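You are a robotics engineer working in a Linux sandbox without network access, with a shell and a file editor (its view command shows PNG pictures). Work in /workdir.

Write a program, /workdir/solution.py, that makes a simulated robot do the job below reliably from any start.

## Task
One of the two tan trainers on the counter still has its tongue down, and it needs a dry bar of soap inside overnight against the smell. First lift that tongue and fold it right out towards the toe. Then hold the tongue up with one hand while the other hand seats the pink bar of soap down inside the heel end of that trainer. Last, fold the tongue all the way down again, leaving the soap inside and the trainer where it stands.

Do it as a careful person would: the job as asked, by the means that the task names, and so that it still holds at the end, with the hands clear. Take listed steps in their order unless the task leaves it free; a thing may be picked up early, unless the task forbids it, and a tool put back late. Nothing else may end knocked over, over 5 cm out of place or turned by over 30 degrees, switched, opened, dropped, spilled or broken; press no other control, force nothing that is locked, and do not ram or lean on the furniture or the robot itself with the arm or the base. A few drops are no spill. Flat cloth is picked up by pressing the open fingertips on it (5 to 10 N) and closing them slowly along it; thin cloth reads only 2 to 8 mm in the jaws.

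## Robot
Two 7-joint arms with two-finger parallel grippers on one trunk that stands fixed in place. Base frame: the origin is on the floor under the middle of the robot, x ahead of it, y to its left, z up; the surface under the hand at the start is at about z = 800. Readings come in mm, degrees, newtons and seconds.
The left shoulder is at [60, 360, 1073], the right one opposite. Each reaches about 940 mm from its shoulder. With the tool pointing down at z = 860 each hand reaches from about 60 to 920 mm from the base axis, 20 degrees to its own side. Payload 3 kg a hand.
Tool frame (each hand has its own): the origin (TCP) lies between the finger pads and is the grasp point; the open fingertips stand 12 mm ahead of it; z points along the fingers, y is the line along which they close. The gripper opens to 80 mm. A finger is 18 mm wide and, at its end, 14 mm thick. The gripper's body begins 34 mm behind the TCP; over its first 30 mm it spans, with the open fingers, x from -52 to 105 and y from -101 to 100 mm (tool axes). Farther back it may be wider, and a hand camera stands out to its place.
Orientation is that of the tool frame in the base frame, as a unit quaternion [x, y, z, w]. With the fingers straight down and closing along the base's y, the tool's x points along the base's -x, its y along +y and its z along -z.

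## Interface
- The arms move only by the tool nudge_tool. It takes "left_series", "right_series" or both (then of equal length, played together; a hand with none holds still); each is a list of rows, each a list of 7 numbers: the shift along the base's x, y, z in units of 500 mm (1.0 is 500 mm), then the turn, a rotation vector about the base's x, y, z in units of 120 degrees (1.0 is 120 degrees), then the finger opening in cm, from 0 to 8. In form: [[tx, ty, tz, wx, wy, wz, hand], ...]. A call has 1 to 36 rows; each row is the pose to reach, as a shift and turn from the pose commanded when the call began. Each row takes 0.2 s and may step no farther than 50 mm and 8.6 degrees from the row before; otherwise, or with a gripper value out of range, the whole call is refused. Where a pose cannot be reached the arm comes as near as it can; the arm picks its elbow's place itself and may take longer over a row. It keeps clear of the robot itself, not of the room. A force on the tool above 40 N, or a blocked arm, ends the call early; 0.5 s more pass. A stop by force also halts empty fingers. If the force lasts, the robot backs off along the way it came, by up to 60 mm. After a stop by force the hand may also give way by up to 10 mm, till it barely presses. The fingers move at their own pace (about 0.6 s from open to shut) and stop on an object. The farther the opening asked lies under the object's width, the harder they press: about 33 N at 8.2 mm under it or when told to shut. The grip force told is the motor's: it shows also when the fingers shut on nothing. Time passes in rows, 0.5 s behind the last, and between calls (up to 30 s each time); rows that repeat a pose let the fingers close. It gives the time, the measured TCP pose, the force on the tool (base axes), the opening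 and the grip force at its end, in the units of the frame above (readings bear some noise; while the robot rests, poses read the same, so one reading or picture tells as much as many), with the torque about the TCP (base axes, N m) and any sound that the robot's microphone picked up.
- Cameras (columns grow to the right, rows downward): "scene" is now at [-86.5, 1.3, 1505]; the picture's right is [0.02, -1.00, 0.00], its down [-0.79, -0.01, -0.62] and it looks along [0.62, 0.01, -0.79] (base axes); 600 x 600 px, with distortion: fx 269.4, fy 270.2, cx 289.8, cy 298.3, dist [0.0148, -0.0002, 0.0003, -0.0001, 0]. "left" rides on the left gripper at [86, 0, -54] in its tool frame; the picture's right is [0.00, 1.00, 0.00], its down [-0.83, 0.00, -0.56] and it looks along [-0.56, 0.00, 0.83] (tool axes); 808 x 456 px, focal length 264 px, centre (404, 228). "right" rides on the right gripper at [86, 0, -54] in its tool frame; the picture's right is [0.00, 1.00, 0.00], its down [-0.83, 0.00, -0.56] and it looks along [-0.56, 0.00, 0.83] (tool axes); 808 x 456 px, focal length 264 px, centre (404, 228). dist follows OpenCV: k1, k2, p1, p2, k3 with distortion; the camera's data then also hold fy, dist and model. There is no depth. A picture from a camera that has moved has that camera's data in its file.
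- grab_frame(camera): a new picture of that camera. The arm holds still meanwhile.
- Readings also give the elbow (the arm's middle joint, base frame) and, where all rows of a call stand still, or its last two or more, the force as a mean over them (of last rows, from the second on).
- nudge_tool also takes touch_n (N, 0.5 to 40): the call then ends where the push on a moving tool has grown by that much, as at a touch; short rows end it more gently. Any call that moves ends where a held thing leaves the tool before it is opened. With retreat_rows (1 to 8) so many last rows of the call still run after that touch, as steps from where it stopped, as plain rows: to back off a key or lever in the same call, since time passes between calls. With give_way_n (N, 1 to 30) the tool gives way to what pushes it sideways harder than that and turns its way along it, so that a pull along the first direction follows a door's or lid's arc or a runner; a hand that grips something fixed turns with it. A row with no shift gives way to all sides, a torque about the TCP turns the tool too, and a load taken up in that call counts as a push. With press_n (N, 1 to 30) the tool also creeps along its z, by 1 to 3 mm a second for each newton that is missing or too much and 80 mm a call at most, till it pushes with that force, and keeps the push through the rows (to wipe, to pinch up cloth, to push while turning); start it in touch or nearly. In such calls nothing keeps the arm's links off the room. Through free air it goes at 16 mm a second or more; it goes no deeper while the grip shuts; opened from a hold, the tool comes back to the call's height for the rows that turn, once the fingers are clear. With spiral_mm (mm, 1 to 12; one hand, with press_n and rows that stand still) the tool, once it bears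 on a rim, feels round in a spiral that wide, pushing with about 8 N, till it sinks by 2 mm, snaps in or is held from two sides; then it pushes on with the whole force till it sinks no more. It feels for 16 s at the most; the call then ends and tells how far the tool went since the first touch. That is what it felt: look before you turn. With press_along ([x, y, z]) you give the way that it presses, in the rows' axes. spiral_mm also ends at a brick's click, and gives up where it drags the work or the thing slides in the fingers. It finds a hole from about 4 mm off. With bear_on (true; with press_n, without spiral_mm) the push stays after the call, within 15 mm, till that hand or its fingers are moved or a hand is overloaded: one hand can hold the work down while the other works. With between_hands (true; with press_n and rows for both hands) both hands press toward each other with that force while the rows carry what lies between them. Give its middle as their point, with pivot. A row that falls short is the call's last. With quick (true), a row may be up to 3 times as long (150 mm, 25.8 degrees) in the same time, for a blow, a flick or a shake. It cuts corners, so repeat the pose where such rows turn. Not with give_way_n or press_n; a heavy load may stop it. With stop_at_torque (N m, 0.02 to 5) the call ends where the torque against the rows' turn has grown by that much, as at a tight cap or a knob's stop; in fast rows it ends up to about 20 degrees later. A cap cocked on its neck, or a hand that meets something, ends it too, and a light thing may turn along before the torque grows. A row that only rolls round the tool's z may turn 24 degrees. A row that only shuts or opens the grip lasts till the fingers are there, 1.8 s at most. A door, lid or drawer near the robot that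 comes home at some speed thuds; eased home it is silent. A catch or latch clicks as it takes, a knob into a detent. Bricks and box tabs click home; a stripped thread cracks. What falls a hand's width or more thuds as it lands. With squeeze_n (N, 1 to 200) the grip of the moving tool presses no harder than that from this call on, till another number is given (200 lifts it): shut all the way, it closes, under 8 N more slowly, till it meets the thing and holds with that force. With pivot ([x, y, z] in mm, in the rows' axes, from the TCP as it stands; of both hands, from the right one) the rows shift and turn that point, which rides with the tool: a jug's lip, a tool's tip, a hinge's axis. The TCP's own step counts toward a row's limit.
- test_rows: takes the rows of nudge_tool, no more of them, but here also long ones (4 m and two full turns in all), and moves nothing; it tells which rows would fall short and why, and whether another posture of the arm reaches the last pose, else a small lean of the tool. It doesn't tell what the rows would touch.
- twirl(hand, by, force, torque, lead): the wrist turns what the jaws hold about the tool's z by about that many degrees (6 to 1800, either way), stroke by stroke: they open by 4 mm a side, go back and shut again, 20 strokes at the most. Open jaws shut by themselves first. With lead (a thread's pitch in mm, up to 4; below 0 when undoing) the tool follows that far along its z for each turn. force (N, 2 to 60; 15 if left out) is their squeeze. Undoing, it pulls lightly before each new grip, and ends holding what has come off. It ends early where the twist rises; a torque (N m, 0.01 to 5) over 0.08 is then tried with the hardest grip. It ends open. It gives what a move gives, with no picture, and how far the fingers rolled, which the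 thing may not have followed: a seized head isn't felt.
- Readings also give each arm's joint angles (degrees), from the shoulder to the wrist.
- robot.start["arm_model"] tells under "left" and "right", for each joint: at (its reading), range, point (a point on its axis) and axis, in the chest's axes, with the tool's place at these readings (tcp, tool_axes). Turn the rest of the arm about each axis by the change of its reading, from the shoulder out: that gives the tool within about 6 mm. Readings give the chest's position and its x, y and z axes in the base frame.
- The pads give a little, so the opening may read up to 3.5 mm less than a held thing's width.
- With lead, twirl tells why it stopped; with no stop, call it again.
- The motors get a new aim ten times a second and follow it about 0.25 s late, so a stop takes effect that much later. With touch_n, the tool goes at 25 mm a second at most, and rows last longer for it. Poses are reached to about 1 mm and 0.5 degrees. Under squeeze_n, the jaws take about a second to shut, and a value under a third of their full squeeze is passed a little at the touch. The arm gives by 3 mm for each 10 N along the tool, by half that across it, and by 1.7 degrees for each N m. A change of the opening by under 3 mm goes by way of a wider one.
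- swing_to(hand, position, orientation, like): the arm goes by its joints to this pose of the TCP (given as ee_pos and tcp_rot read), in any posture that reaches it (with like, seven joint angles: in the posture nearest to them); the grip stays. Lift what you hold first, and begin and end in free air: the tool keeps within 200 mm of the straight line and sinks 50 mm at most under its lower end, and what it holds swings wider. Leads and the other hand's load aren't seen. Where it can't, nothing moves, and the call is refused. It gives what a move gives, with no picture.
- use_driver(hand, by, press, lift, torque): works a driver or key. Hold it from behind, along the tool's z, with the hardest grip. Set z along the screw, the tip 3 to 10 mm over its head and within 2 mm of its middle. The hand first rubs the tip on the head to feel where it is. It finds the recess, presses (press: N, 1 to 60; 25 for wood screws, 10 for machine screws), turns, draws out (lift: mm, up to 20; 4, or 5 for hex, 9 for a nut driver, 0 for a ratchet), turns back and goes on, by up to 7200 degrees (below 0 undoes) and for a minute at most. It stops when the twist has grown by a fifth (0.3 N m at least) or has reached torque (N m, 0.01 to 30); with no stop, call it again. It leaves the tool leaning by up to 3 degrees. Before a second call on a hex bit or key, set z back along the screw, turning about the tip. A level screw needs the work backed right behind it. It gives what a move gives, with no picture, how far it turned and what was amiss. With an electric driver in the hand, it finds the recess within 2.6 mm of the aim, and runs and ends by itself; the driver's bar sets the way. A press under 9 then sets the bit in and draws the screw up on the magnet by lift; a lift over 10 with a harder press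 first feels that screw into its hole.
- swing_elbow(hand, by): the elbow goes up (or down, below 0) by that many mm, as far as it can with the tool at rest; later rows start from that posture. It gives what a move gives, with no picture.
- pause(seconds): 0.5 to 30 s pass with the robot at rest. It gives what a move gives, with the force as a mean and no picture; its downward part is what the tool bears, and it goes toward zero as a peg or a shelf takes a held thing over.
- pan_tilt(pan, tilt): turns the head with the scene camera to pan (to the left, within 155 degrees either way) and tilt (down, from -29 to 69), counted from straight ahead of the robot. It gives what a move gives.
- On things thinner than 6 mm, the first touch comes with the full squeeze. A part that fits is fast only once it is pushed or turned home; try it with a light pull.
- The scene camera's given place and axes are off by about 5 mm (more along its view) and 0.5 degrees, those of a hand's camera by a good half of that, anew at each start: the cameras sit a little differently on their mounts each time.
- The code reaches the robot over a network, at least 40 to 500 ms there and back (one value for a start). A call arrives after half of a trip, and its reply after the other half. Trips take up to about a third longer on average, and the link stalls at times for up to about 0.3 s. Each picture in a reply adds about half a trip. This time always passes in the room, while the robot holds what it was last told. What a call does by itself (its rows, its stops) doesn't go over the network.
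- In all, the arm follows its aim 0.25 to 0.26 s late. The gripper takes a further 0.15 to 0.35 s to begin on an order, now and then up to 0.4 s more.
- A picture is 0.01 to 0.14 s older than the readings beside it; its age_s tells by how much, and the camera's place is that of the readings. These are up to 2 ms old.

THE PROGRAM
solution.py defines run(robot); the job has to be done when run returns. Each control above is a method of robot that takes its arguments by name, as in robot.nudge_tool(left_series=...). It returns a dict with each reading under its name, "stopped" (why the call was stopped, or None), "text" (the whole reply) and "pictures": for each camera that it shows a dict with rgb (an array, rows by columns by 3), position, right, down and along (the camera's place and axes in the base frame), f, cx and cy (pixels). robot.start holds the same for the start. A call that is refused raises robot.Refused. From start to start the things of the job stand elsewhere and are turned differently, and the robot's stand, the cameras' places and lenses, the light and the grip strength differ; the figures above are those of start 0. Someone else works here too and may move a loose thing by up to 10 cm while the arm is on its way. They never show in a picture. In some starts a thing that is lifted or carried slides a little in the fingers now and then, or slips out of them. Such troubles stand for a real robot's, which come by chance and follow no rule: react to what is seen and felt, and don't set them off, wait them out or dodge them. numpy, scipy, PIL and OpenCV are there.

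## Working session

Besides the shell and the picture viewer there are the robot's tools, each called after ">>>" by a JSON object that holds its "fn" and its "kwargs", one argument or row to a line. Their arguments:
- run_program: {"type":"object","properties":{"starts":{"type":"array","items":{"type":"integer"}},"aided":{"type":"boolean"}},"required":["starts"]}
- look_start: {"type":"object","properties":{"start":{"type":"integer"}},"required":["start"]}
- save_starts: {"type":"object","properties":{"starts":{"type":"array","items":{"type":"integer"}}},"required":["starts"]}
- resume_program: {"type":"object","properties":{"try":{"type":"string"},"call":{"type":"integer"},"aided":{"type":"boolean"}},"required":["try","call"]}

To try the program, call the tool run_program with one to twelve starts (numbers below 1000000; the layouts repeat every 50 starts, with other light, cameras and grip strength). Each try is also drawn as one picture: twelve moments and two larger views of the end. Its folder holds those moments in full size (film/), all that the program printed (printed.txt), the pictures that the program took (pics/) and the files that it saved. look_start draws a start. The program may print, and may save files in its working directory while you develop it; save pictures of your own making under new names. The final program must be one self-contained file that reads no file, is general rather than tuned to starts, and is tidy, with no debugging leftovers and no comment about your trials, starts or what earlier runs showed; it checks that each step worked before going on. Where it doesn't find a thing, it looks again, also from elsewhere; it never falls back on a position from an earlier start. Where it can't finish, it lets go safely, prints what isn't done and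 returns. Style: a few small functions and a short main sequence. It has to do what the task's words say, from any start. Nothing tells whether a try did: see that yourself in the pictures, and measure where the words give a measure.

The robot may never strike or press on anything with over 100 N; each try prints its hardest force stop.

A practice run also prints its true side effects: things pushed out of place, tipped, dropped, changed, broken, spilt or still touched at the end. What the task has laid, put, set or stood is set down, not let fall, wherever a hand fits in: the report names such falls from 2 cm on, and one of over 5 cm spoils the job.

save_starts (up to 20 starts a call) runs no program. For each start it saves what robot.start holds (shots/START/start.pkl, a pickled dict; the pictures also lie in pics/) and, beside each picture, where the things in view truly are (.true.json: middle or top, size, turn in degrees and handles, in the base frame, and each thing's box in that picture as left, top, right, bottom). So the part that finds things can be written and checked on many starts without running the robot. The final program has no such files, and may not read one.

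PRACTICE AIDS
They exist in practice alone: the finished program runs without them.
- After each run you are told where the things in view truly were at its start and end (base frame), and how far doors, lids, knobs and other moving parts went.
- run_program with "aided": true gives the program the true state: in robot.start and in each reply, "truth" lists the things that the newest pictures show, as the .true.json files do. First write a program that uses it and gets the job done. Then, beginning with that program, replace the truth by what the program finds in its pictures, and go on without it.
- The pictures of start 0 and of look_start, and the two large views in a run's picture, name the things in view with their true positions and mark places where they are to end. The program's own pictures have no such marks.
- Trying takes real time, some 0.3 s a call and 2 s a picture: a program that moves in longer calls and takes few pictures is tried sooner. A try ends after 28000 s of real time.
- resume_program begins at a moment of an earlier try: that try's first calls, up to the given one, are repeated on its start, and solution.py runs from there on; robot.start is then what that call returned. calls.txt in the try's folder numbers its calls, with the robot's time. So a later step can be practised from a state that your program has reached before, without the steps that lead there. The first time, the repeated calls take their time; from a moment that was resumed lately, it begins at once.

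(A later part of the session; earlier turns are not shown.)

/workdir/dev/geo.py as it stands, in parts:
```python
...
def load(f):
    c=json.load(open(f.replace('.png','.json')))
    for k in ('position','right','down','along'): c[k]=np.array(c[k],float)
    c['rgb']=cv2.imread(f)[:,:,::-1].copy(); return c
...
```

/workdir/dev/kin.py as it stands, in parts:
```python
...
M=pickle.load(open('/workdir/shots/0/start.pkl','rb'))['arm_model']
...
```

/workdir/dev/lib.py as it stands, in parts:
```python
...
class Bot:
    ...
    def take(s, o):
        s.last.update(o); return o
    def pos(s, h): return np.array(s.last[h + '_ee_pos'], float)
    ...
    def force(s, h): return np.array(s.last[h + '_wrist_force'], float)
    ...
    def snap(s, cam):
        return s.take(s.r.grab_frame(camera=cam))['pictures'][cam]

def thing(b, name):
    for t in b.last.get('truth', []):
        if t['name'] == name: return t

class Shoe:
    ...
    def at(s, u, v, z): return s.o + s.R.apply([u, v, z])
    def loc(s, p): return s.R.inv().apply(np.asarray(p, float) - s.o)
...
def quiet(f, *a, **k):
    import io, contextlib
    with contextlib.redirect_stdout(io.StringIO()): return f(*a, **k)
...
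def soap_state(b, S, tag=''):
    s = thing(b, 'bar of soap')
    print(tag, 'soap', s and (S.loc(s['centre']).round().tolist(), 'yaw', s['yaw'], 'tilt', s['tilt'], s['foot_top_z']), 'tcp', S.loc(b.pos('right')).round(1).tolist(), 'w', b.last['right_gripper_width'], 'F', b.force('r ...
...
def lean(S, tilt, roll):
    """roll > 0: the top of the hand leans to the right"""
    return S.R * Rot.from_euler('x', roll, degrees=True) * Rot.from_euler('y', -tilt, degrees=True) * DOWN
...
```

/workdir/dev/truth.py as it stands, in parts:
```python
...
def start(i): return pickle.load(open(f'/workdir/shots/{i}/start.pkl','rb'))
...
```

View /workdir/dev/m.png

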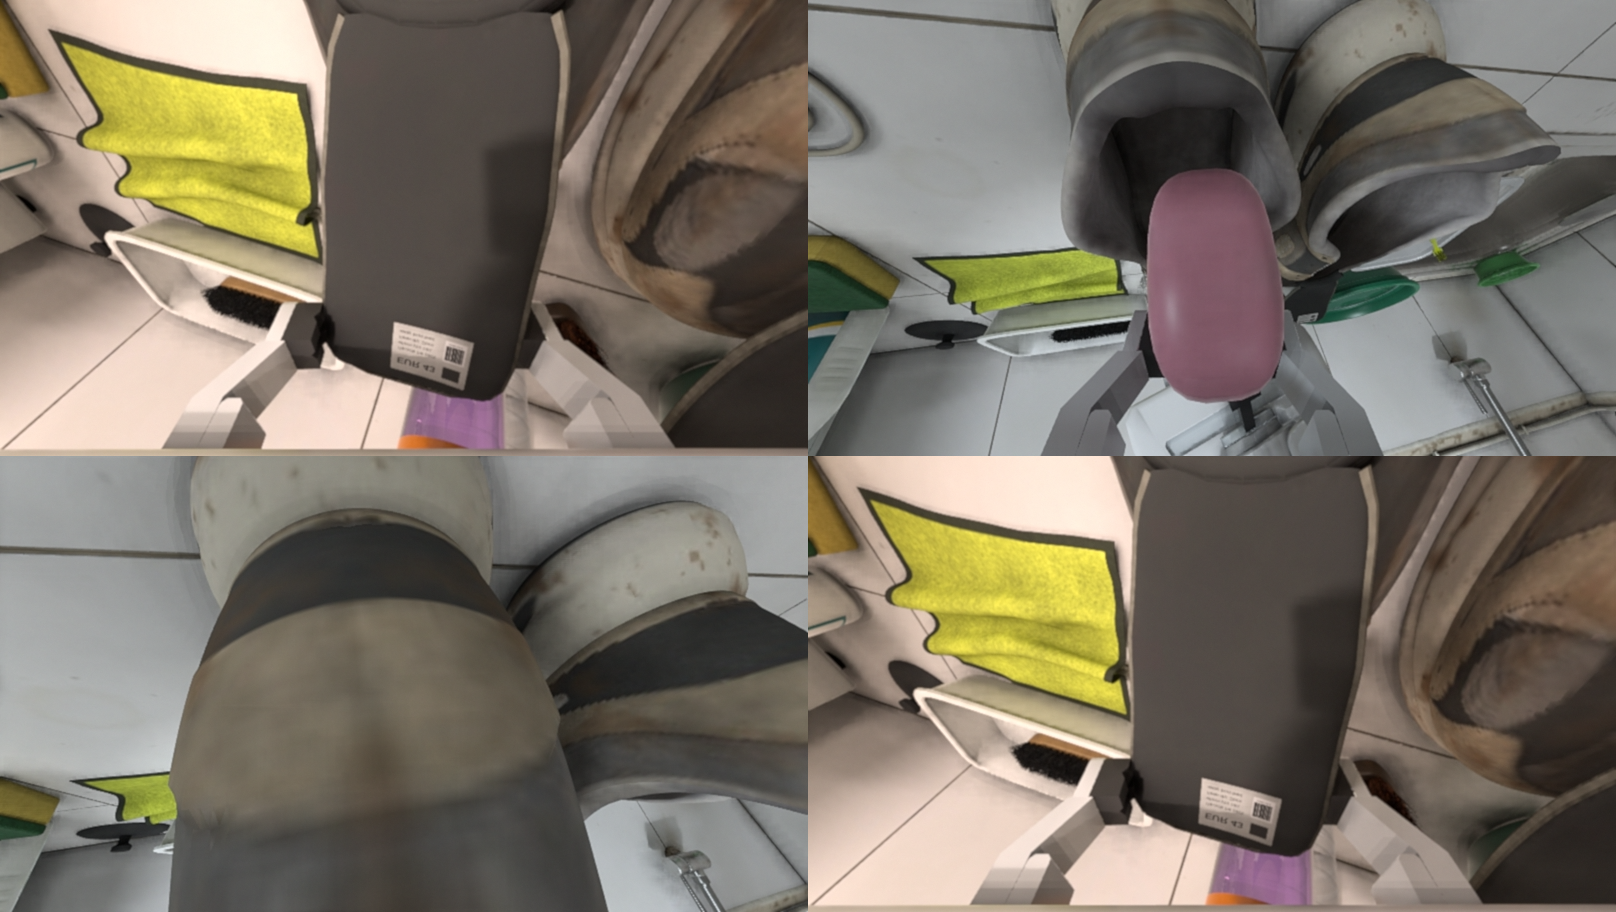

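```bash
cd /workdir; cat > dev/e16.py <<'E'
def run(robot):
    b = Bot(robot); b.grip['right'] = 0; b.grip['left'] = 0
    S = Shoe([759, 72], 8)
    for t, rr, u in ((22, 10, -132), (22, 0, -132), (15, 10, -135), (15, 0, -135), (15, 5, -131), (15, 5, -139), (8, 10, -138), (8, 5, -138)):
        R = lean(S, t, rr); v = 1 + 15 * np.tan(np.radians(rr))
        quiet(b.go, 'right', (S.at(u, v - 20 * np.tan(np.radians(rr)), 912), R), touch_n=4)
        quiet(b.go, 'right', (S.at(u, v, 890), R), (S.at(u, v, 872), R), touch_n=4, step=4)
        soap_state(b, S, (t, rr, u))
        quiet(b.go, 'right', (b.pos('right') - [0, 0, 2.5], R), step=1); b.take(robot.pause(seconds=.5))
        F = S.R.inv().apply(b.force('right')); M = S.R.inv().apply(b.last['right_moment'])
        print('    z', b.pos('right')[2], 'F', F.round(1), 'M', M.round(2), 'contact u,v %.0f %.0f' % (-M[1] / F[2] * 1000, M[0] / F[2] * 1000), (thing(b, 'right tan trainer') or {}).get('centre'))
        quiet(b.go, 'right', (b.pos('right') - R.apply([0, 0, 24]), R))
E
cat dev/lib.py dev/e16.py > solution.py
```

```text
(no output)
```

>>> {"fn": "resume_program", "kwargs": {
  "try": "019_start16",
  "call": 51,
  "aided": true
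}}

```text
start 16: the program ran to its end; ended at 132 s after 40 calls; force stops 0; side effects: soap bar tipped; shoe right tongue is still touched; soap bar is still touched; picture: runs/020_start16/film.png
truly, at the start (base frame, mm): right shoe tongue middle [702.0, 64.0, 904.0], turned to -0.0 degrees (shut 0.0, open 160.0); bar of soap middle [433.0, -129.0, 815.0], turned -6.0 degrees; inside of the right trainer top [695.0, 61.0, 836.0], turned 8.0 degrees; left tan trainer middle [711.0, 192.0, 861.0], turned 10.0 degrees; toothbrush middle [738.0, 338.0, 863.0], turned 51.0 degrees; tile cleaner bottle trigger middle [897.0, -306.0, 1025.0], turned to -0.0 degrees (shut 0.0, open 20.0); right tan trainer middle [694.0, 63.0, 861.0], turned 8.0 degrees; clear plastic box middle [747.0, 336.0, 830.0], turned -78.0 degrees; shoelace middle [633.0, -191.0, 802.0]; left shoe tongue middle [836.0, 214.0, 892.0], turned to 159.7 degrees (shut 0.0, open 160.0); shoelace middle [632.0, -336.0, 802.0]; clear lid middle [746.0, 341.0, 802.0], turned -78.0 degrees; dryer door middle [646.0, -606.0, 1022.0], turned to 0.0 degrees (shut 0.0, open 115.0); dial middle [770.0, -350.0, 848.0], turned to 0.0 degrees (shut 0.0, open 355.0)
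truly, at the end (base frame, mm): right shoe tongue middle [817.0, 80.0, 896.0], turned to 156.1 degrees (shut 0.0, open 160.0); bar of soap middle [603.0, 53.0, 885.0], turned 7.0 degrees; soft white brush middle [882.0, 72.0, 818.0], turned -122.0 degrees; right tan trainer middle [691.0, 65.0, 861.0], turned 7.0 degrees; shoe soap bottle middle [954.0, 126.0, 916.0], turned -140.0 degrees; left shoe tongue middle [836.0, 214.0, 892.0], turned to 159.7 degrees (shut 0.0, open 160.0); left tan trainer middle [711.0, 192.0, 861.0], turned 10.0 degrees; horsehair brush middle [964.0, 223.0, 819.0], turned -137.0 degrees; big water bottle middle [1042.0, 167.0, 961.0], turned -125.0 degrees; yellow-green cloth middle [882.0, -108.0, 806.0]; white brush tray middle [1018.0, -95.0, 823.0], turned 0.0 degrees; stiff black brush middle [1040.0, -75.0, 821.0], turned -87.0 degrees; shoelace middle [633.0, -191.0, 802.0]; clear plastic box middle [747.0, 336.0, 830.0], turned -78.0 degrees; toothbrush middle [738.0, 338.0, 863.0], turned 51.0 degrees; clear lid middle [746.0, 341.0, 802.0], turned -78.0 degrees
truly, parts that move: right shoe tongue turns from 0 (shut) to 160 (open) degrees: -0 at the start, -0 to 156.9 on the way, 156.1 at the end; tile cleaner bottle trigger turns from 0 (shut) to 20 (open) degrees: -0 at the start, -0 to -0 on the way, -0 at the end; left shoe tongue turns from 0 (shut) to 160 (open) degrees: 159.7 at the start, 159.7 to 159.7 on the way, 159.7 at the end; dryer door turns from 0 (shut) to 115 (open) degrees: 0 at the start, 0 to 0 on the way, 0 at the end; dial turns from 0 (shut) to 355 (open) degrees: 0 at the start, 0 to 0 on the way, 0 at the end
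(22, 10, -132) soap ([-148.0, 3.0, 893.0], 'yaw', 9.0, 'tilt', 80, [857.0, 929.0]) tcp [-131.3, 0.6, 906.9] w 28.1 F [0.0, -0.1, -0.4] stopped in row 4 (ri
    z 904.7 F [-0.5 -0.1 -1.4] M [-0.01 -0.02  0.02] contact u,v -13 9 [693.0, 62.0, 861.0]
(22, 0, -132) soap ([-147.0, 1.0, 872.0], 'yaw', 8.0, 'tilt', 88, [842.0, 902.0]) tcp [-131.9, 0.3, 888.1] w 27.8 F [-0.4, -0.9, -0.7] stopped in row 8 (ri
    z 888.1 F [-0.8 -1.9  2.8] M [0.18 0.06 0.08] contact u,v -20 64 [693.0, 63.0, 861.0]
(15, 10, -135) soap ([-152.0, 7.0, 872.0], 'yaw', 6.0, 'tilt', 78, [838.0, 906.0]) tcp [-135.3, 4.5, 888.5] w 28.0 F [1.2, 2.0, -0.2] stopped in row 8 (ri
    z 888.2 F [1.1 2.8 3. ] M [-0.23  0.07 -0.05] contact u,v -24 -77 [692.0, 64.0, 861.0]
(15, 0, -135) soap ([-150.0, 1.0, 872.0], 'yaw', 8.0, 'tilt', 86, [837.0, 907.0]) tcp [-134.3, 1.3, 890.4] w 27.4 F [0.1, -0.4, -1.1] stopped in row 8 (ri
    z 889.1 F [-0.5 -0.3 -0.9] M [ 0.02 -0.03 -0.04] contact u,v -36 -17 [692.0, 64.0, 861.0]
(15, 5, -131) soap ([-144.0, 3.0, 871.0], 'yaw', 7.0, 'tilt', 80, [834.0, 909.0]) tcp [-128.7, 1.1, 890.8] w 27.4 F [-0.1, 0.1, -1.3] stopped in row 8 (ri
    z 889.2 F [0.9 2.7 2.3] M [-0.07  0.07  0.02] contact u,v -31 -31 [692.0, 64.0, 861.0]
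(15, 5, -139) soap ([-155.0, 6.0, 867.0], 'yaw', 8.0, 'tilt', 80, [836.0, 899.0]) tcp [-138.8, 4.3, 885.2] w 27.3 F [0.6, -0.7, -0.9] stopped in row 9 (ri
    z 884.8 F [0.9 0.4 2.5] M [-0.12  0.03 -0.03] contact u,v -11 -47 [692.0, 64.0, 861.0]
(8, 10, -138) soap ([-154.0, 6.0, 871.0], 'yaw', 6.0, 'tilt', 75, [833.0, 909.0]) tcp [-137.1, 3.1, 892.2] w 26.6 F [-0.7, 1.4, -0.8] stopped in row 8 (ri
    z 891.8 F [-0.9  1.1  3. ] M [-0.21 -0.02 -0.05] contact u,v 7 -68 [692.0, 65.0, 861.0]
(8, 5, -138) soap ([-156.0, 7.0, 866.0], 'yaw', 9.0, 'tilt', 80, [831.0, 900.0]) tcp [-137.4, 4.9, 883.1] w 26.6 F [2.0, 0.6, -1.2] stopped in row 11 (r
    z 883.1 F [3.4 3.4 2.4] M [-0.11  0.08  0.06] contact u,v -32 -46 [692.0, 65.0, 861.0]
```

```bash
cd /workdir; cat > dev/e17.py <<'E'
T, RR, U = 15, 10, -138
def run(robot):
    b = Bot(robot); b.grip['right'] = 0; b.grip['left'] = 0
    S = Shoe([759, 72], 8)
    R = lean(S, T, RR); v = 1 + 15 * np.tan(np.radians(RR))
    quiet(b.go, 'right', (S.at(U, v - 20 * np.tan(np.radians(RR)), 912), R), touch_n=4)
    for k in range(3):
        quiet(b.go, 'right', (S.at(U, v, min(890, b.pos('right')[2] - 2)), R), (S.at(U, v, 878), R), touch_n=5, step=4)
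        soap_state(b, S, 'down')
        if b.pos('right')[2] < 894: break
    quiet(b.go, 'right', (b.pos('right'), R, 34)); b.take(robot.pause(seconds=1)); soap_state(b, S, 'open')
    for k in range(4):
        quiet(b.go, 'right', (b.pos('right') - R.apply([0, 0, 8]), R), step=4); soap_state(b, S, 'up')
    quiet(b.go, 'right', (S.at(-125, -5, 955), lean(S, 15, 10), 60)); b.snap('right'); soap_state(b, S, 'out')
    R = lean(S, 12, 0)
    quiet(b.go, 'right', (S.at(-142, 0, 925), R, 0)); b.take(robot.pause(seconds=1))
    quiet(b.go, 'right', (S.at(-140, 0, 872), R), touch_n=4, step=5); soap_state(b, S, 'press')
    quiet(b.go, 'right', (S.at(-140, 0, 925), R), (S.at(-125, -5, 955), lean(S, 15, 10), 60)); b.snap('right'); soap_state(b, S, 'out')
E
cat dev/lib.py dev/e17.py > solution.py
```

```text
(no output)
```

>>> {"fn": "resume_program", "kwargs": {
  "try": "019_start16",
  "call": 51,
  "aided": true
}}

```text
start 16: the program ran to its end; ended at 101 s after 17 calls; force stops 0; side effects: soap bar tipped; shoe right tongue is still touched; picture: runs/021_start16/film.png
truly, at the start (base frame, mm): right shoe tongue middle [702.0, 64.0, 904.0], turned to -0.0 degrees (shut 0.0, open 160.0); bar of soap middle [433.0, -129.0, 815.0], turned -6.0 degrees; inside of the right trainer top [695.0, 61.0, 836.0], turned 8.0 degrees; left tan trainer middle [711.0, 192.0, 861.0], turned 10.0 degrees; toothbrush middle [738.0, 338.0, 863.0], turned 51.0 degrees; tile cleaner bottle trigger middle [897.0, -306.0, 1025.0], turned to -0.0 degrees (shut 0.0, open 20.0); right tan trainer middle [694.0, 63.0, 861.0], turned 8.0 degrees; clear plastic box middle [747.0, 336.0, 830.0], turned -78.0 degrees; shoelace middle [633.0, -191.0, 802.0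]; left shoe tongue middle [836.0, 214.0, 892.0], turned to 159.7 degrees (shut 0.0, open 160.0); shoelace middle [632.0, -336.0, 802.0]; clear lid middle [746.0, 341.0, 802.0], turned -78.0 degrees; dryer door middle [646.0, -606.0, 1022.0], turned to 0.0 degrees (shut 0.0, open 115.0); dial middle [770.0, -350.0, 848.0], turned to 0.0 degrees (shut 0.0, open 355.0)
truly, at the end (base frame, mm): right shoe tongue middle [818.0, 80.0, 896.0], turned to 156.0 degrees (shut 0.0, open 160.0); bar of soap middle [603.0, 57.0, 865.0], turned 18.0 degrees; inside of the right trainer top [693.0, 63.0, 836.0], turned 7.0 degrees; soft white brush middle [882.0, 72.0, 818.0], turned -122.0 degrees; shoe soap bottle middle [954.0, 126.0, 916.0], turned -140.0 degrees; left shoe tongue middle [836.0, 214.0, 892.0], turned to 159.7 degrees (shut 0.0, open 160.0); right tan trainer middle [692.0, 65.0, 861.0], turned 7.0 degrees; left tan trainer middle [711.0, 192.0, 861.0], turned 10.0 degrees; horsehair brush middle [964.0, 223.0, 819.0], turned -137.0 degrees; big water bottle middle [1042.0, 167.0, 961.0], turned -125.0 degrees; yellow-green cloth middle [882.0, -108.0, 806.0]; white brush tray middle [1018.0, -95.0, 823.0], turned 0.0 degrees; stiff black brush middle [1040.0, -75.0, 821.0], turned -87.0 degrees; clear plastic box middle [747.0, 336.0, 830.0], turned -78.0 degrees; toothbrush middle [738.0, 338.0, 863.0], turned 51.0 degrees; shoelace middle [633.0, -191.0, 802.0]
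truly, parts that move: right shoe tongue turns from 0 (shut) to 160 (open) degrees: -0 at the start, -0 to 156.2 on the way, 156 at the end; tile cleaner bottle trigger turns from 0 (shut) to 20 (open) degrees: -0 at the start, -0 to -0 on the way, -0 at the end; left shoe tongue turns from 0 (shut) to 160 (open) degrees: 159.7 at the start, 159.7 to 159.7 on the way, 159.7 at the end; dryer door turns from 0 (shut) to 115 (open) degrees: 0 at the start, 0 to 0 on the way, 0 at the end; dial turns from 0 (shut) to 355 (open) degrees: 0 at the start, 0 to 0 on the way, 0 at the end
down soap ([-153.0, 2.0, 903.0], 'yaw', 16.0, 'tilt', 77, [853.0, 952.0]) tcp [-136.8, 1.7, 910.9] w 27.9 F [2.4, -0.6, -1.6] stopped in row 7 (ri
down soap ([-154.0, 4.0, 888.0], 'yaw', 17.0, 'tilt', 76, [838.0, 938.0]) tcp [-137.7, 3.1, 895.7] w 27.9 F [0.8, -1.5, -1.6] stopped in row 7 (ri
down soap ([-156.0, 6.0, 887.0], 'yaw', 17.0, 'tilt', 77, [837.0, 937.0]) tcp [-138.4, 4.9, 894.3] w 27.9 F [0.2, -0.6, -1.9] stopped in row 3 (ri
open soap ([-157.0, 7.0, 865.0], 'yaw', 18.0, 'tilt', 84, [831.0, 899.0]) tcp [-138.4, 4.7, 894.3] w 32.9 F [0.7, -0.8, 0.0] 
up soap ([-157.0, 7.0, 865.0], 'yaw', 18.0, 'tilt', 84, [831.0, 899.0]) tcp [-141.8, 3.8, 901.8] w 33.8 F [-0.1, -0.5, -0.5] 
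up soap ([-157.0, 7.0, 865.0], 'yaw', 18.0, 'tilt', 84, [831.0, 899.0]) tcp [-143.7, 2.1, 909.2] w 33.8 F [0.6, 0.0, -0.1] 
up soap ([-157.0, 7.0, 865.0], 'yaw', 18.0, 'tilt', 84, [831.0, 899.0]) tcp [-144.4, 1.0, 917.7] w 33.8 F [0.3, 0.7, -0.4] 
up soap ([-157.0, 7.0, 865.0], 'yaw', 18.0, 'tilt', 84, [831.0, 899.0]) tcp [-146.5, -0.3, 924.4] w 33.8 F [-0.5, 0.4, -1.2] 
out soap ([-157.0, 7.0, 865.0], 'yaw', 18.0, 'tilt', 84, [831.0, 899.0]) tcp [-125.6, -5.4, 956.0] w 59.9 F [-0.2, 1.1, -0.7] 
press soap ([-157.0, 7.0, 865.0], 'yaw', 18.0, 'tilt', 84, [830.0, 899.0]) tcp [-139.6, 0.4, 905.5] w 0.0 F [0.1, 0.7, 0.5] stopped in row 6 (ri
out soap ([-157.0, 7.0, 865.0], 'yaw', 18.0, 'tilt', 84, [831.0, 899.0]) tcp [-126.2, -5.2, 953.1] w 60.6 F [0.1, 0.2, 0.5]
```

```bash
cd /workdir; cat > dev/e18.py <<'E'
T, RR, U = 17, 10, -136
def run(robot):
    b = Bot(robot); b.grip['right'] = 0; b.grip['left'] = 0
    S = Shoe([759, 72], 8)
    R = lean(S, T, RR); k = np.tan(np.radians(RR))
    quiet(b.go, 'right', (S.at(-125, -6, 950), R), (S.at(-125, -4, 925), R), touch_n=5); soap_state(b, S)
    quiet(b.go, 'right', (S.at(-130, 0, 908), R), touch_n=5); soap_state(b, S)
    for k in range(3):
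        quiet(b.go, 'right', (S.at(U, 3, min(893, b.pos('right')[2] - 2)), R), (S.at(U, 4, 880), R), touch_n=5, step=4)
        soap_state(b, S, 'down')
        if b.pos('right')[2] < 894: break
    quiet(b.go, 'right', (b.pos('right'), R, 34)); b.take(robot.pause(seconds=1)); soap_state(b, S, 'open')
    quiet(b.go, 'right', (b.pos('right') - R.apply([0, 0, 32]), R), step=8); soap_state(b, S, 'up')
    R = lean(S, 12, 3)
    quiet(b.go, 'right', (S.at(-142, 12, 918), R, 0)); b.take(robot.pause(seconds=1))
    quiet(b.go, 'right', (S.at(-142, 12, 900), R), touch_n=3, step=3); soap_state(b, S, 'touch')
    for v, z in ((8, 903), (2, 902), (-4, 900), (-10, 897), (-12, 892), (-9, 886), (-5, 881), (-3, 878)):
        quiet(b.go, 'right', (S.at(-142, v, z), R), touch_n=10, step=3); soap_state(b, S, (v, z))
    quiet(b.go, 'right', (S.at(-140, 0, 925), R), (S.at(-125, -5, 955), lean(S, 15, 10), 60)); b.snap('right'); soap_state(b, S, 'out')
E
cat dev/lib.py dev/e18.py > solution.py
```

```text
(no output)
```

>>> {"fn": "resume_program", "kwargs": {
  "try": "019_start16",
  "call": 51,
  "aided": true
}}

```text
start 16: the program ran to its end; ended at 108 s after 21 calls; force stops 0; side effects: soap bar tipped; shoe right tongue is still touched; bar of soap was let fall 3 cm into its place; picture: runs/022_start16/film.png
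truly, at the start (base frame, mm): right shoe tongue middle [702.0, 64.0, 904.0], turned to -0.0 degrees (shut 0.0, open 160.0); bar of soap middle [433.0, -129.0, 815.0], turned -6.0 degrees; inside of the right trainer top [695.0, 61.0, 836.0], turned 8.0 degrees; left tan trainer middle [711.0, 192.0, 861.0], turned 10.0 degrees; toothbrush middle [738.0, 338.0, 863.0], turned 51.0 degrees; tile cleaner bottle trigger middle [897.0, -306.0, 1025.0], turned to -0.0 degrees (shut 0.0, open 20.0); right tan trainer middle [694.0, 63.0, 861.0], turned 8.0 degrees; clear plastic box middle [747.0, 336.0, 830.0], turned -78.0 degrees; shoelace middle [633.0, -191.0, 802.0]; left shoe tongue middle [836.0, 214.0, 892.0], turned to 159.7 degrees (shut 0.0, open 160.0); shoelace middle [632.0, -336.0, 802.0]; clear lid middle [746.0, 341.0, 802.0], turned -78.0 degrees; dryer door middle [646.0, -606.0, 1022.0], turned to 0.0 degrees (shut 0.0, open 115.0); dial middle [770.0, -350.0, 848.0], turned to 0.0 degrees (shut 0.0, open 355.0)
truly, at the end (base frame, mm): right shoe tongue middle [819.0, 81.0, 897.0], turned to 155.6 degrees (shut 0.0, open 160.0); bar of soap middle [611.0, 48.0, 865.0], turned 11.0 degrees; soft white brush middle [882.0, 72.0, 818.0], turned -122.0 degrees; shoe soap bottle middle [954.0, 126.0, 916.0], turned -140.0 degrees; left shoe tongue middle [836.0, 214.0, 892.0], turned to 159.7 degrees (shut 0.0, open 160.0); right tan trainer middle [693.0, 65.0, 861.0], turned 7.0 degrees; left tan trainer middle [711.0, 192.0, 861.0], turned 10.0 degrees; horsehair brush middle [964.0, 223.0, 819.0], turned -137.0 degrees; big water bottle middle [1042.0, 167.0, 961.0], turned -125.0 degrees; yellow-green cloth middle [882.0, -108.0, 806.0];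 white brush tray middle [1018.0, -95.0, 823.0], turned 0.0 degrees; stiff black brush middle [1040.0, -75.0, 821.0], turned -87.0 degrees; clear plastic box middle [747.0, 336.0, 830.0], turned -78.0 degrees; toothbrush middle [738.0, 338.0, 863.0], turned 51.0 degrees; shoelace middle [633.0, -191.0, 802.0]; clear lid middle [746.0, 341.0, 802.0], turned -78.0 degrees
truly, parts that move: right shoe tongue turns from 0 (shut) to 160 (open) degrees: -0 at the start, -0 to 155.6 on the way, 155.6 at the end; tile cleaner bottle trigger turns from 0 (shut) to 20 (open) degrees: -0 at the start, -0 to -0 on the way, -0 at the end; left shoe tongue turns from 0 (shut) to 160 (open) degrees: 159.7 at the start, 159.7 to 159.7 on the way, 159.7 at the end; dryer door turns from 0 (shut) to 115 (open) degrees: 0 at the start, 0 to 0 on the way, 0 at the end; dial turns from 0 (shut) to 355 (open) degrees: 0 at the start, 0 to 0 on the way, 0 at the end
 soap ([-143.0, -3.0, 913.0], 'yaw', 10.0, 'tilt', 80, [874.0, 952.0]) tcp [-124.7, -5.2, 925.9] w 28.3 F [0.3, -0.3, -0.4] 
 soap ([-147.0, 2.0, 897.0], 'yaw', 10.0, 'tilt', 80, [858.0, 936.0]) tcp [-129.5, 0.6, 909.7] w 28.3 F [1.0, -0.3, -1.4] stopped in row 1 (ri
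down soap ([-147.0, 2.0, 896.0], 'yaw', 10.0, 'tilt', 80, [857.0, 935.0]) tcp [-129.7, 0.4, 909.0] w 28.3 F [0.6, -0.9, -0.7] stopped in row 3 (ri
down soap ([-147.0, 2.0, 896.0], 'yaw', 10.0, 'tilt', 80, [857.0, 935.0]) tcp [-129.8, 0.5, 909.0] w 28.3 F [-0.3, -0.3, 0.8] stopped in row 2 (ri
down soap ([-148.0, 3.0, 895.0], 'yaw', 10.0, 'tilt', 80, [856.0, 934.0]) tcp [-130.5, 0.7, 908.3] w 28.3 F [-1.3, -0.8, -0.6] stopped in row 3 (ri
open soap ([-152.0, 7.0, 865.0], 'yaw', 13.0, 'tilt', 84, [830.0, 899.0]) tcp [-129.6, 1.1, 908.6] w 33.9 F [0.2, 0.4, -0.1] 
up soap ([-152.0, 7.0, 865.0], 'yaw', 13.0, 'tilt', 84, [830.0, 899.0]) tcp [-139.3, -5.0, 938.9] w 33.9 F [-0.2, -0.5, -0.5] 
touch soap ([-152.0, 7.0, 865.0], 'yaw', 13.0, 'tilt', 84, [830.0, 899.0]) tcp [-142.5, 12.0, 906.7] w 0.0 F [-0.4, -0.6, -0.2] stopped in row 6 (ri
(8, 903) soap ([-152.0, 6.0, 864.0], 'yaw', 13.0, 'tilt', 82, [829.0, 899.0]) tcp [-141.6, 8.2, 905.8] w 0.0 F [-0.4, -0.8, 5.7] 
(2, 902) soap ([-152.0, 4.0, 864.0], 'yaw', 13.0, 'tilt', 77, [829.0, 900.0]) tcp [-141.8, 3.6, 905.6] w 0.0 F [-1.6, 1.4, 11.0] 
(-4, 900) soap ([-151.0, 0.0, 865.0], 'yaw', 14.0, 'tilt', 69, [829.0, 901.0]) tcp [-141.0, -2.9, 906.7] w 0.0 F [-0.5, -0.5, 3.6] stopped in row 4 (ri
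(-10, 897) soap ([-151.0, -1.0, 865.0], 'yaw', 14.0, 'tilt', 66, [828.0, 902.0]) tcp [-140.4, -5.3, 906.8] w 0.0 F [-0.6, -0.7, 4.6] stopped in row 5 (ri
(-12, 892) soap ([-151.0, -2.0, 865.0], 'yaw', 13.0, 'tilt', 64, [828.0, 901.0]) tcp [-140.1, -7.1, 906.1] w 0.0 F [0.7, -0.8, 4.3] stopped in row 4 (ri
(-9, 886) soap ([-151.0, -2.0, 865.0], 'yaw', 13.0, 'tilt', 65, [828.0, 901.0]) tcp [-139.4, -4.9, 906.3] w 0.0 F [0.7, 0.2, 3.5] stopped in row 4 (ri
(-5, 881) soap ([-151.0, -2.0, 865.0], 'yaw', 13.0, 'tilt', 64, [828.0, 901.0]) tcp [-139.6, -5.3, 906.3] w 0.0 F [-0.1, 0.2, 4.4] stopped in row 4 (ri
(-3, 878) soap ([-151.0, -2.0, 865.0], 'yaw', 13.0, 'tilt', 64, [828.0, 901.0]) tcp [-140.0, -5.2, 906.2] w 0.0 F [0.3, -0.4, 4.5] stopped in row 4 (ri
out soap ([-150.0, -3.0, 865.0], 'yaw', 11.0, 'tilt', 61, [828.0, 901.0]) tcp [-125.6, -6.4, 953.5] w 60.0 F [0.0, -0.8, -0.4]
```

```bash
cd /workdir
cat runs/013_start0/printed.txt; tail -23 runs/022_start16/calls.txt
cat > dev/e19.py <<'E'
def run(robot):
    b = Bot(robot); b.grip['right'] = 0; b.grip['left'] = 0
    S = Shoe([759, 73], 7.3)
    R = lean(S, 12, 3)
    for k in range(3):
        quiet(b.go, 'right', (S.at(-142, 14, 918), R, 0)); b.take(robot.pause(seconds=1))
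        quiet(b.go, 'right', (S.at(-142, 14, 875), R), touch_n=3, step=3); soap_state(b, S, 'touch')
        for v in (4, -4, -11, -17):
            p = b.pos('right'); q = p + S.R.apply([0, v - S.loc(p)[1], 0])
            quiet(b.go, 'right', (q, R), (q, R), (q, R), press_n=4, step=2); soap_state(b, S, v)
        p = b.pos('right')
        quiet(b.go, 'right', *[(p, R)] * 10, press_n=8); soap_state(b, S, 'sink')
        quiet(b.go, 'right', (S.at(-142, -5, 918), R)); soap_state(b, S, 'off'); print(thing(b, 'right tan trainer'))
        if thing(b, 'bar of soap')['tilt'] < 15: break
    quiet(b.go, 'right', (S.at(-140, 0, 925), R), (S.at(-125, -5, 955), lean(S, 15, 10), 60)); b.snap('right'); soap_state(b, S, 'out')
E
cat dev/lib.py dev/e19.py > solution.py
```

```text
 soap ([-359.0, -109.0, 815.0], 'yaw', -7.0, 'tilt', 0, [800.0, 830.0]) tcp [-331.5, -116.0, 819.1] w 53.2 F [0.6, 0.7, 0.0] 
 soap ([-141.0, -0.0, 964.0], 'yaw', 7.0, 'tilt', 70, [918.0, 1010.0]) tcp [-134.9, -0.1, 992.2] w 53.0 F [0.0, 0.3, -1.2] 
down soap ([-142.0, 1.0, 893.0], 'yaw', 6.0, 'tilt', 70, [847.0, 940.0]) tcp [-135.0, 0.1, 921.3] w 53.0 F [1.1, 1.2, 0.2] stopped in row 16 (r
released soap ([-98.0, 1.0, 847.0], 'yaw', 11.0, 'tilt', 5, [828.0, 865.0]) tcp [-135.4, -0.6, 922.5] w 66.0 F [-0.2, 0.1, 0.1] 
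 soap ([-98.0, 1.0, 847.0], 'yaw', 11.0, 'tilt', 5, [828.0, 865.0]) tcp [-100.3, 0.7, 1009.9] w 79.6 F [-0.2, -0.3, 0.0] 
50 76.2 s nudge_tool
51 77.5 s grab_frame
52 79.7 s nudge_tool
53 81.5 s nudge_tool
54 82.7 s nudge_tool
55 83.8 s nudge_tool
56 85.0 s nudge_tool
57 86.3 s nudge_tool
58 88.0 s pause
59 89.6 s nudge_tool
60 91.1 s nudge_tool
61 92.8 s pause
62 94.7 s nudge_tool
63 95.7 s nudge_tool
64 97.0 s nudge_tool
65 98.8 s nudge_tool
66 100.4 s nudge_tool
67 101.9 s nudge_tool
68 103.3 s nudge_tool
69 104.9 s nudge_tool
70 106.3 s nudge_tool
71 107.6 s nudge_tool
72 107.7 s grab_frame
```

>>> {"fn": "resume_program", "kwargs": {
  "try": "022_start16",
  "call": 59,
  "aided": true
}}

```text
start 16: the program ran to its end; ended at 108 s after 11 calls; force stops 0; side effects: shoe right tongue is still touched; picture: runs/023_start16/film.png
truly, at the start (base frame, mm): right shoe tongue middle [702.0, 64.0, 904.0], turned to -0.0 degrees (shut 0.0, open 160.0); bar of soap middle [433.0, -129.0, 815.0], turned -6.0 degrees; inside of the right trainer top [695.0, 61.0, 836.0], turned 8.0 degrees; left tan trainer middle [711.0, 192.0, 861.0], turned 10.0 degrees; toothbrush middle [738.0, 338.0, 863.0], turned 51.0 degrees; tile cleaner bottle trigger middle [897.0, -306.0, 1025.0], turned to -0.0 degrees (shut 0.0, open 20.0); right tan trainer middle [694.0, 63.0, 861.0], turned 8.0 degrees; clear plastic box middle [747.0, 336.0, 830.0], turned -78.0 degrees; shoelace middle [633.0, -191.0, 802.0]; left shoe tongue middle [836.0, 214.0, 892.0], turned to 159.7 degrees (shut 0.0, open 160.0); shoelace middle [632.0, -336.0, 802.0]; clear lid middle [746.0, 341.0, 802.0], turned -78.0 degrees; dryer door middle [646.0, -606.0, 1022.0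], turned to 0.0 degrees (shut 0.0, open 115.0); dial middle [770.0, -350.0, 848.0], turned to 0.0 degrees (shut 0.0, open 355.0)
truly, at the end (base frame, mm): right shoe tongue middle [819.0, 80.0, 897.0], turned to 155.6 degrees (shut 0.0, open 160.0); bar of soap middle [613.0, 48.0, 851.0], turned -1.0 degrees; inside of the right trainer top [693.0, 62.0, 836.0], turned 7.0 degrees; soft white brush middle [882.0, 72.0, 818.0], turned -122.0 degrees; shoe soap bottle middle [954.0, 126.0, 916.0], turned -140.0 degrees; left shoe tongue middle [836.0, 214.0, 892.0], turned to 159.7 degrees (shut 0.0, open 160.0); right tan trainer middle [692.0, 64.0, 861.0], turned 7.0 degrees; left tan trainer middle [711.0, 192.0, 861.0], turned 10.0 degrees; horsehair brush middle [964.0, 223.0, 819.0], turned -137.0 degrees; big water bottle middle [1042.0, 167.0, 961.0], turned -125.0 degrees; yellow-green cloth middle [882.0, -108.0, 806.0]; white brush tray middle [1018.0, -95.0, 823.0], turned 0.0 degrees; stiff black brush middle [1040.0, -75.0, 821.0], turned -87.0 degrees; clear plastic box middle [747.0, 336.0, 830.0], turned -78.0 degrees; toothbrush middle [738.0, 338.0, 863.0], turned 51.0 degrees; shoelace middle [633.0, -191.0, 802.0]
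truly, parts that move: right shoe tongue turns from 0 (shut) to 160 (open) degrees: -0 at the start, -0 to 155.7 on the way, 155.6 at the end; tile cleaner bottle trigger turns from 0 (shut) to 20 (open) degrees: -0 at the start, -0 to -0 on the way, -0 at the end; left shoe tongue turns from 0 (shut) to 160 (open) degrees: 159.7 at the start, 159.7 to 159.7 on the way, 159.7 at the end; dryer door turns from 0 (shut) to 115 (open) degrees: 0 at the start, 0 to 0 on the way, 0 at the end; dial turns from 0 (shut) to 355 (open) degrees: 0 at the start, 0 to 0 on the way, 0 at the end
touch soap ([-153.0, 5.0, 864.0], 'yaw', 16.0, 'tilt', 84, [830.0, 899.0]) tcp [-142.2, 14.0, 906.7] w 0.0 F [0.2, -0.3, 0.8] stopped in row 6 (ri
4 soap ([-152.0, 0.0, 865.0], 'yaw', 16.0, 'tilt', 75, [830.0, 900.0]) tcp [-141.1, 4.6, 906.6] w 0.0 F [1.2, 0.0, 4.4] 
-4 soap ([-152.0, -4.0, 865.0], 'yaw', 16.0, 'tilt', 66, [830.0, 900.0]) tcp [-140.6, -4.4, 906.6] w 0.0 F [0.9, -0.2, 2.1] 
-11 soap ([-152.0, -7.0, 865.0], 'yaw', 10.0, 'tilt', 59, [829.0, 900.0]) tcp [-141.2, -10.9, 905.7] w 0.0 F [0.4, -0.3, 4.0] 
-17 soap ([-150.0, -8.0, 858.0], 'yaw', -3.0, 'tilt', 28, [828.0, 888.0]) tcp [-141.0, -17.2, 900.9] w 0.0 F [0.3, -0.3, -0.8] 
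sink soap ([-148.0, -7.0, 851.0], 'yaw', -1.0, 'tilt', 5, [831.0, 871.0]) tcp [-136.3, -14.5, 883.3] w 0.0 F [-3.5, -0.3, 6.7] 
off soap ([-148.0, -7.0, 851.0], 'yaw', -1.0, 'tilt', 6, [831.0, 871.0]) tcp [-142.1, -6.4, 913.8] w 0.0 F [0.7, -0.7, 0.6] 
{'name': 'right tan trainer', 'centre': [692.0, 64.0, 861.0], 'size': [309.0, 117.0, 121.0], 'yaw': 7.0, 'tilt': 0, 'foot_top_z': [800.0, 921.0]}
out soap ([-148.0, -6.0, 851.0], 'yaw', -1.0, 'tilt', 6, [831.0, 871.0]) tcp [-123.7, -5.2, 955.7] w 60.1 F [0.5, -0.5, 0.3]
```

```bash
cd /workdir
cat dev/hand_over.py; cat dev/follow.py; python3 -c "
import pickle; M=pickle.load(open('shots/0/start.pkl','rb'))['arm_model']; print(M['left']['range'], M['right']['range'])"
```

```text
import sys; sys.path.insert(0,'/workdir/dev')
from kin import *; from lib import frame
from scipy.spatial import cKDTree
def poses(phi,d,t,aR,wR,s=1):
    f,tt=np.radians(phi),np.radians(t)
    # soap frame x=a, z=w(up in shoe), y=n
    zL=np.array([-np.sin(f),-s*np.cos(f),0]); RL=frame(zL,[-np.cos(f),s*np.sin(f),0]); pL=np.array([d,0,0])-3*zL
    zR=np.array([np.sin(tt),0,-np.cos(tt)]); RR=frame(zR,[-1,0,0]); pR=np.array([aR,0,wR])-3*zR
    return pL,RL,pR,RR
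if __name__=='__main__':
  for phi,d,t,aR,wR in [(45,24,30,15,13),(45,24,30,5,13),(45,27,30,18,13),(40,24,30,15,13),(30,24,30,15,13),(45,24,40,15,13),(45,24,20,15,13),(60,24,30,18,13),(90,24,30,18,13)]:
    pL,RL,pR,RR=poses(phi,d,t,aR,wR)
    A=hand(62);B=hand(46); res=[]
    for a in A:
        T=cKDTree(RL.apply(A[a])+pL)
        for b in B: res.append((round(T.query(RR.apply(B[b])+pR)[0].min(),1).item(),a,b))
    print(phi,d,t,aR,wR,sorted(res)[:4])
import sys; sys.path.insert(0,'/workdir/dev')
from hand_over import *
from lib import Shoe,DOWN
np.set_printoptions(suppress=True,linewidth=200)
qL=np.array(M['left']['at']);qR=np.array(M['right']['at'])
def follow(h,q,p,R,n=8):
    p0,R0,_=fk(h,q); d=(R*R0.inv()).as_rotvec(); mm=99;ee=0
    for k in range(1,n+1):
        q,e,m=ik(h,p0+(p-p0)*k/n,Rot.from_rotvec(d*k/n)*R0,q,.05); mm=min(mm,m); ee=max(ee,e)
    return q,ee,mm
if __name__=='__main__':
 for c in ([400,-60,1005],[440,-40,1005]):
  for psi in (20,35,50):
   for rho in (20,35,50):
    pL,RL,pR,RR=poses(45,24,30,15,13,1)
    W=Rot.from_euler('z',psi,degrees=True)*Rot.from_euler('x',rho,degrees=True)
    out=f'{c} psi{psi} rho{rho}'
    for h,p,R,q in (('left',pL,RL,qL),('right',pR,RR,qR)):
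        x,e,m=follow(h,q,W.apply(p)+c,W*R)
        pts=fk(h,x)[2]
        out+=f' | {x.round().astype(int).tolist()} e{e:.0f} m{m:.0f} wr{pts[4].round().astype(int).tolist()}'
    print(out)
 for c in ([330,-30],[370,-130],[472,-214]):
  for psi in (-30,0,30,60,90,120,150,180,210):
    P=Shoe(c,psi); R=P.tool(-45); p=P.at(24,0,817)
    q,e,m=follow('left',qL,P.at(0,0,1000),P.tool(0) if psi<170 else Shoe(c,150).tool(0)); x,e,m=follow('left',q,p,R)
    print(c,psi,x.round().astype(int).tolist(),f'e{e:.0f} m{m:.0f}',fk('left',x)[2][4].round())
[[-164.0, 164.0], [-99.0, 99.0], [-164.0, 164.0], [6.0, 174.0], [-164.0, 164.0], [-33.0, 179.0], [-209.0, 119.0]] [[-164.0, 164.0], [-99.0, 99.0], [-164.0, 164.0], [6.0, 174.0], [-164.0, 164.0], [-33.0, 179.0], [-209.0, 119.0]]
```

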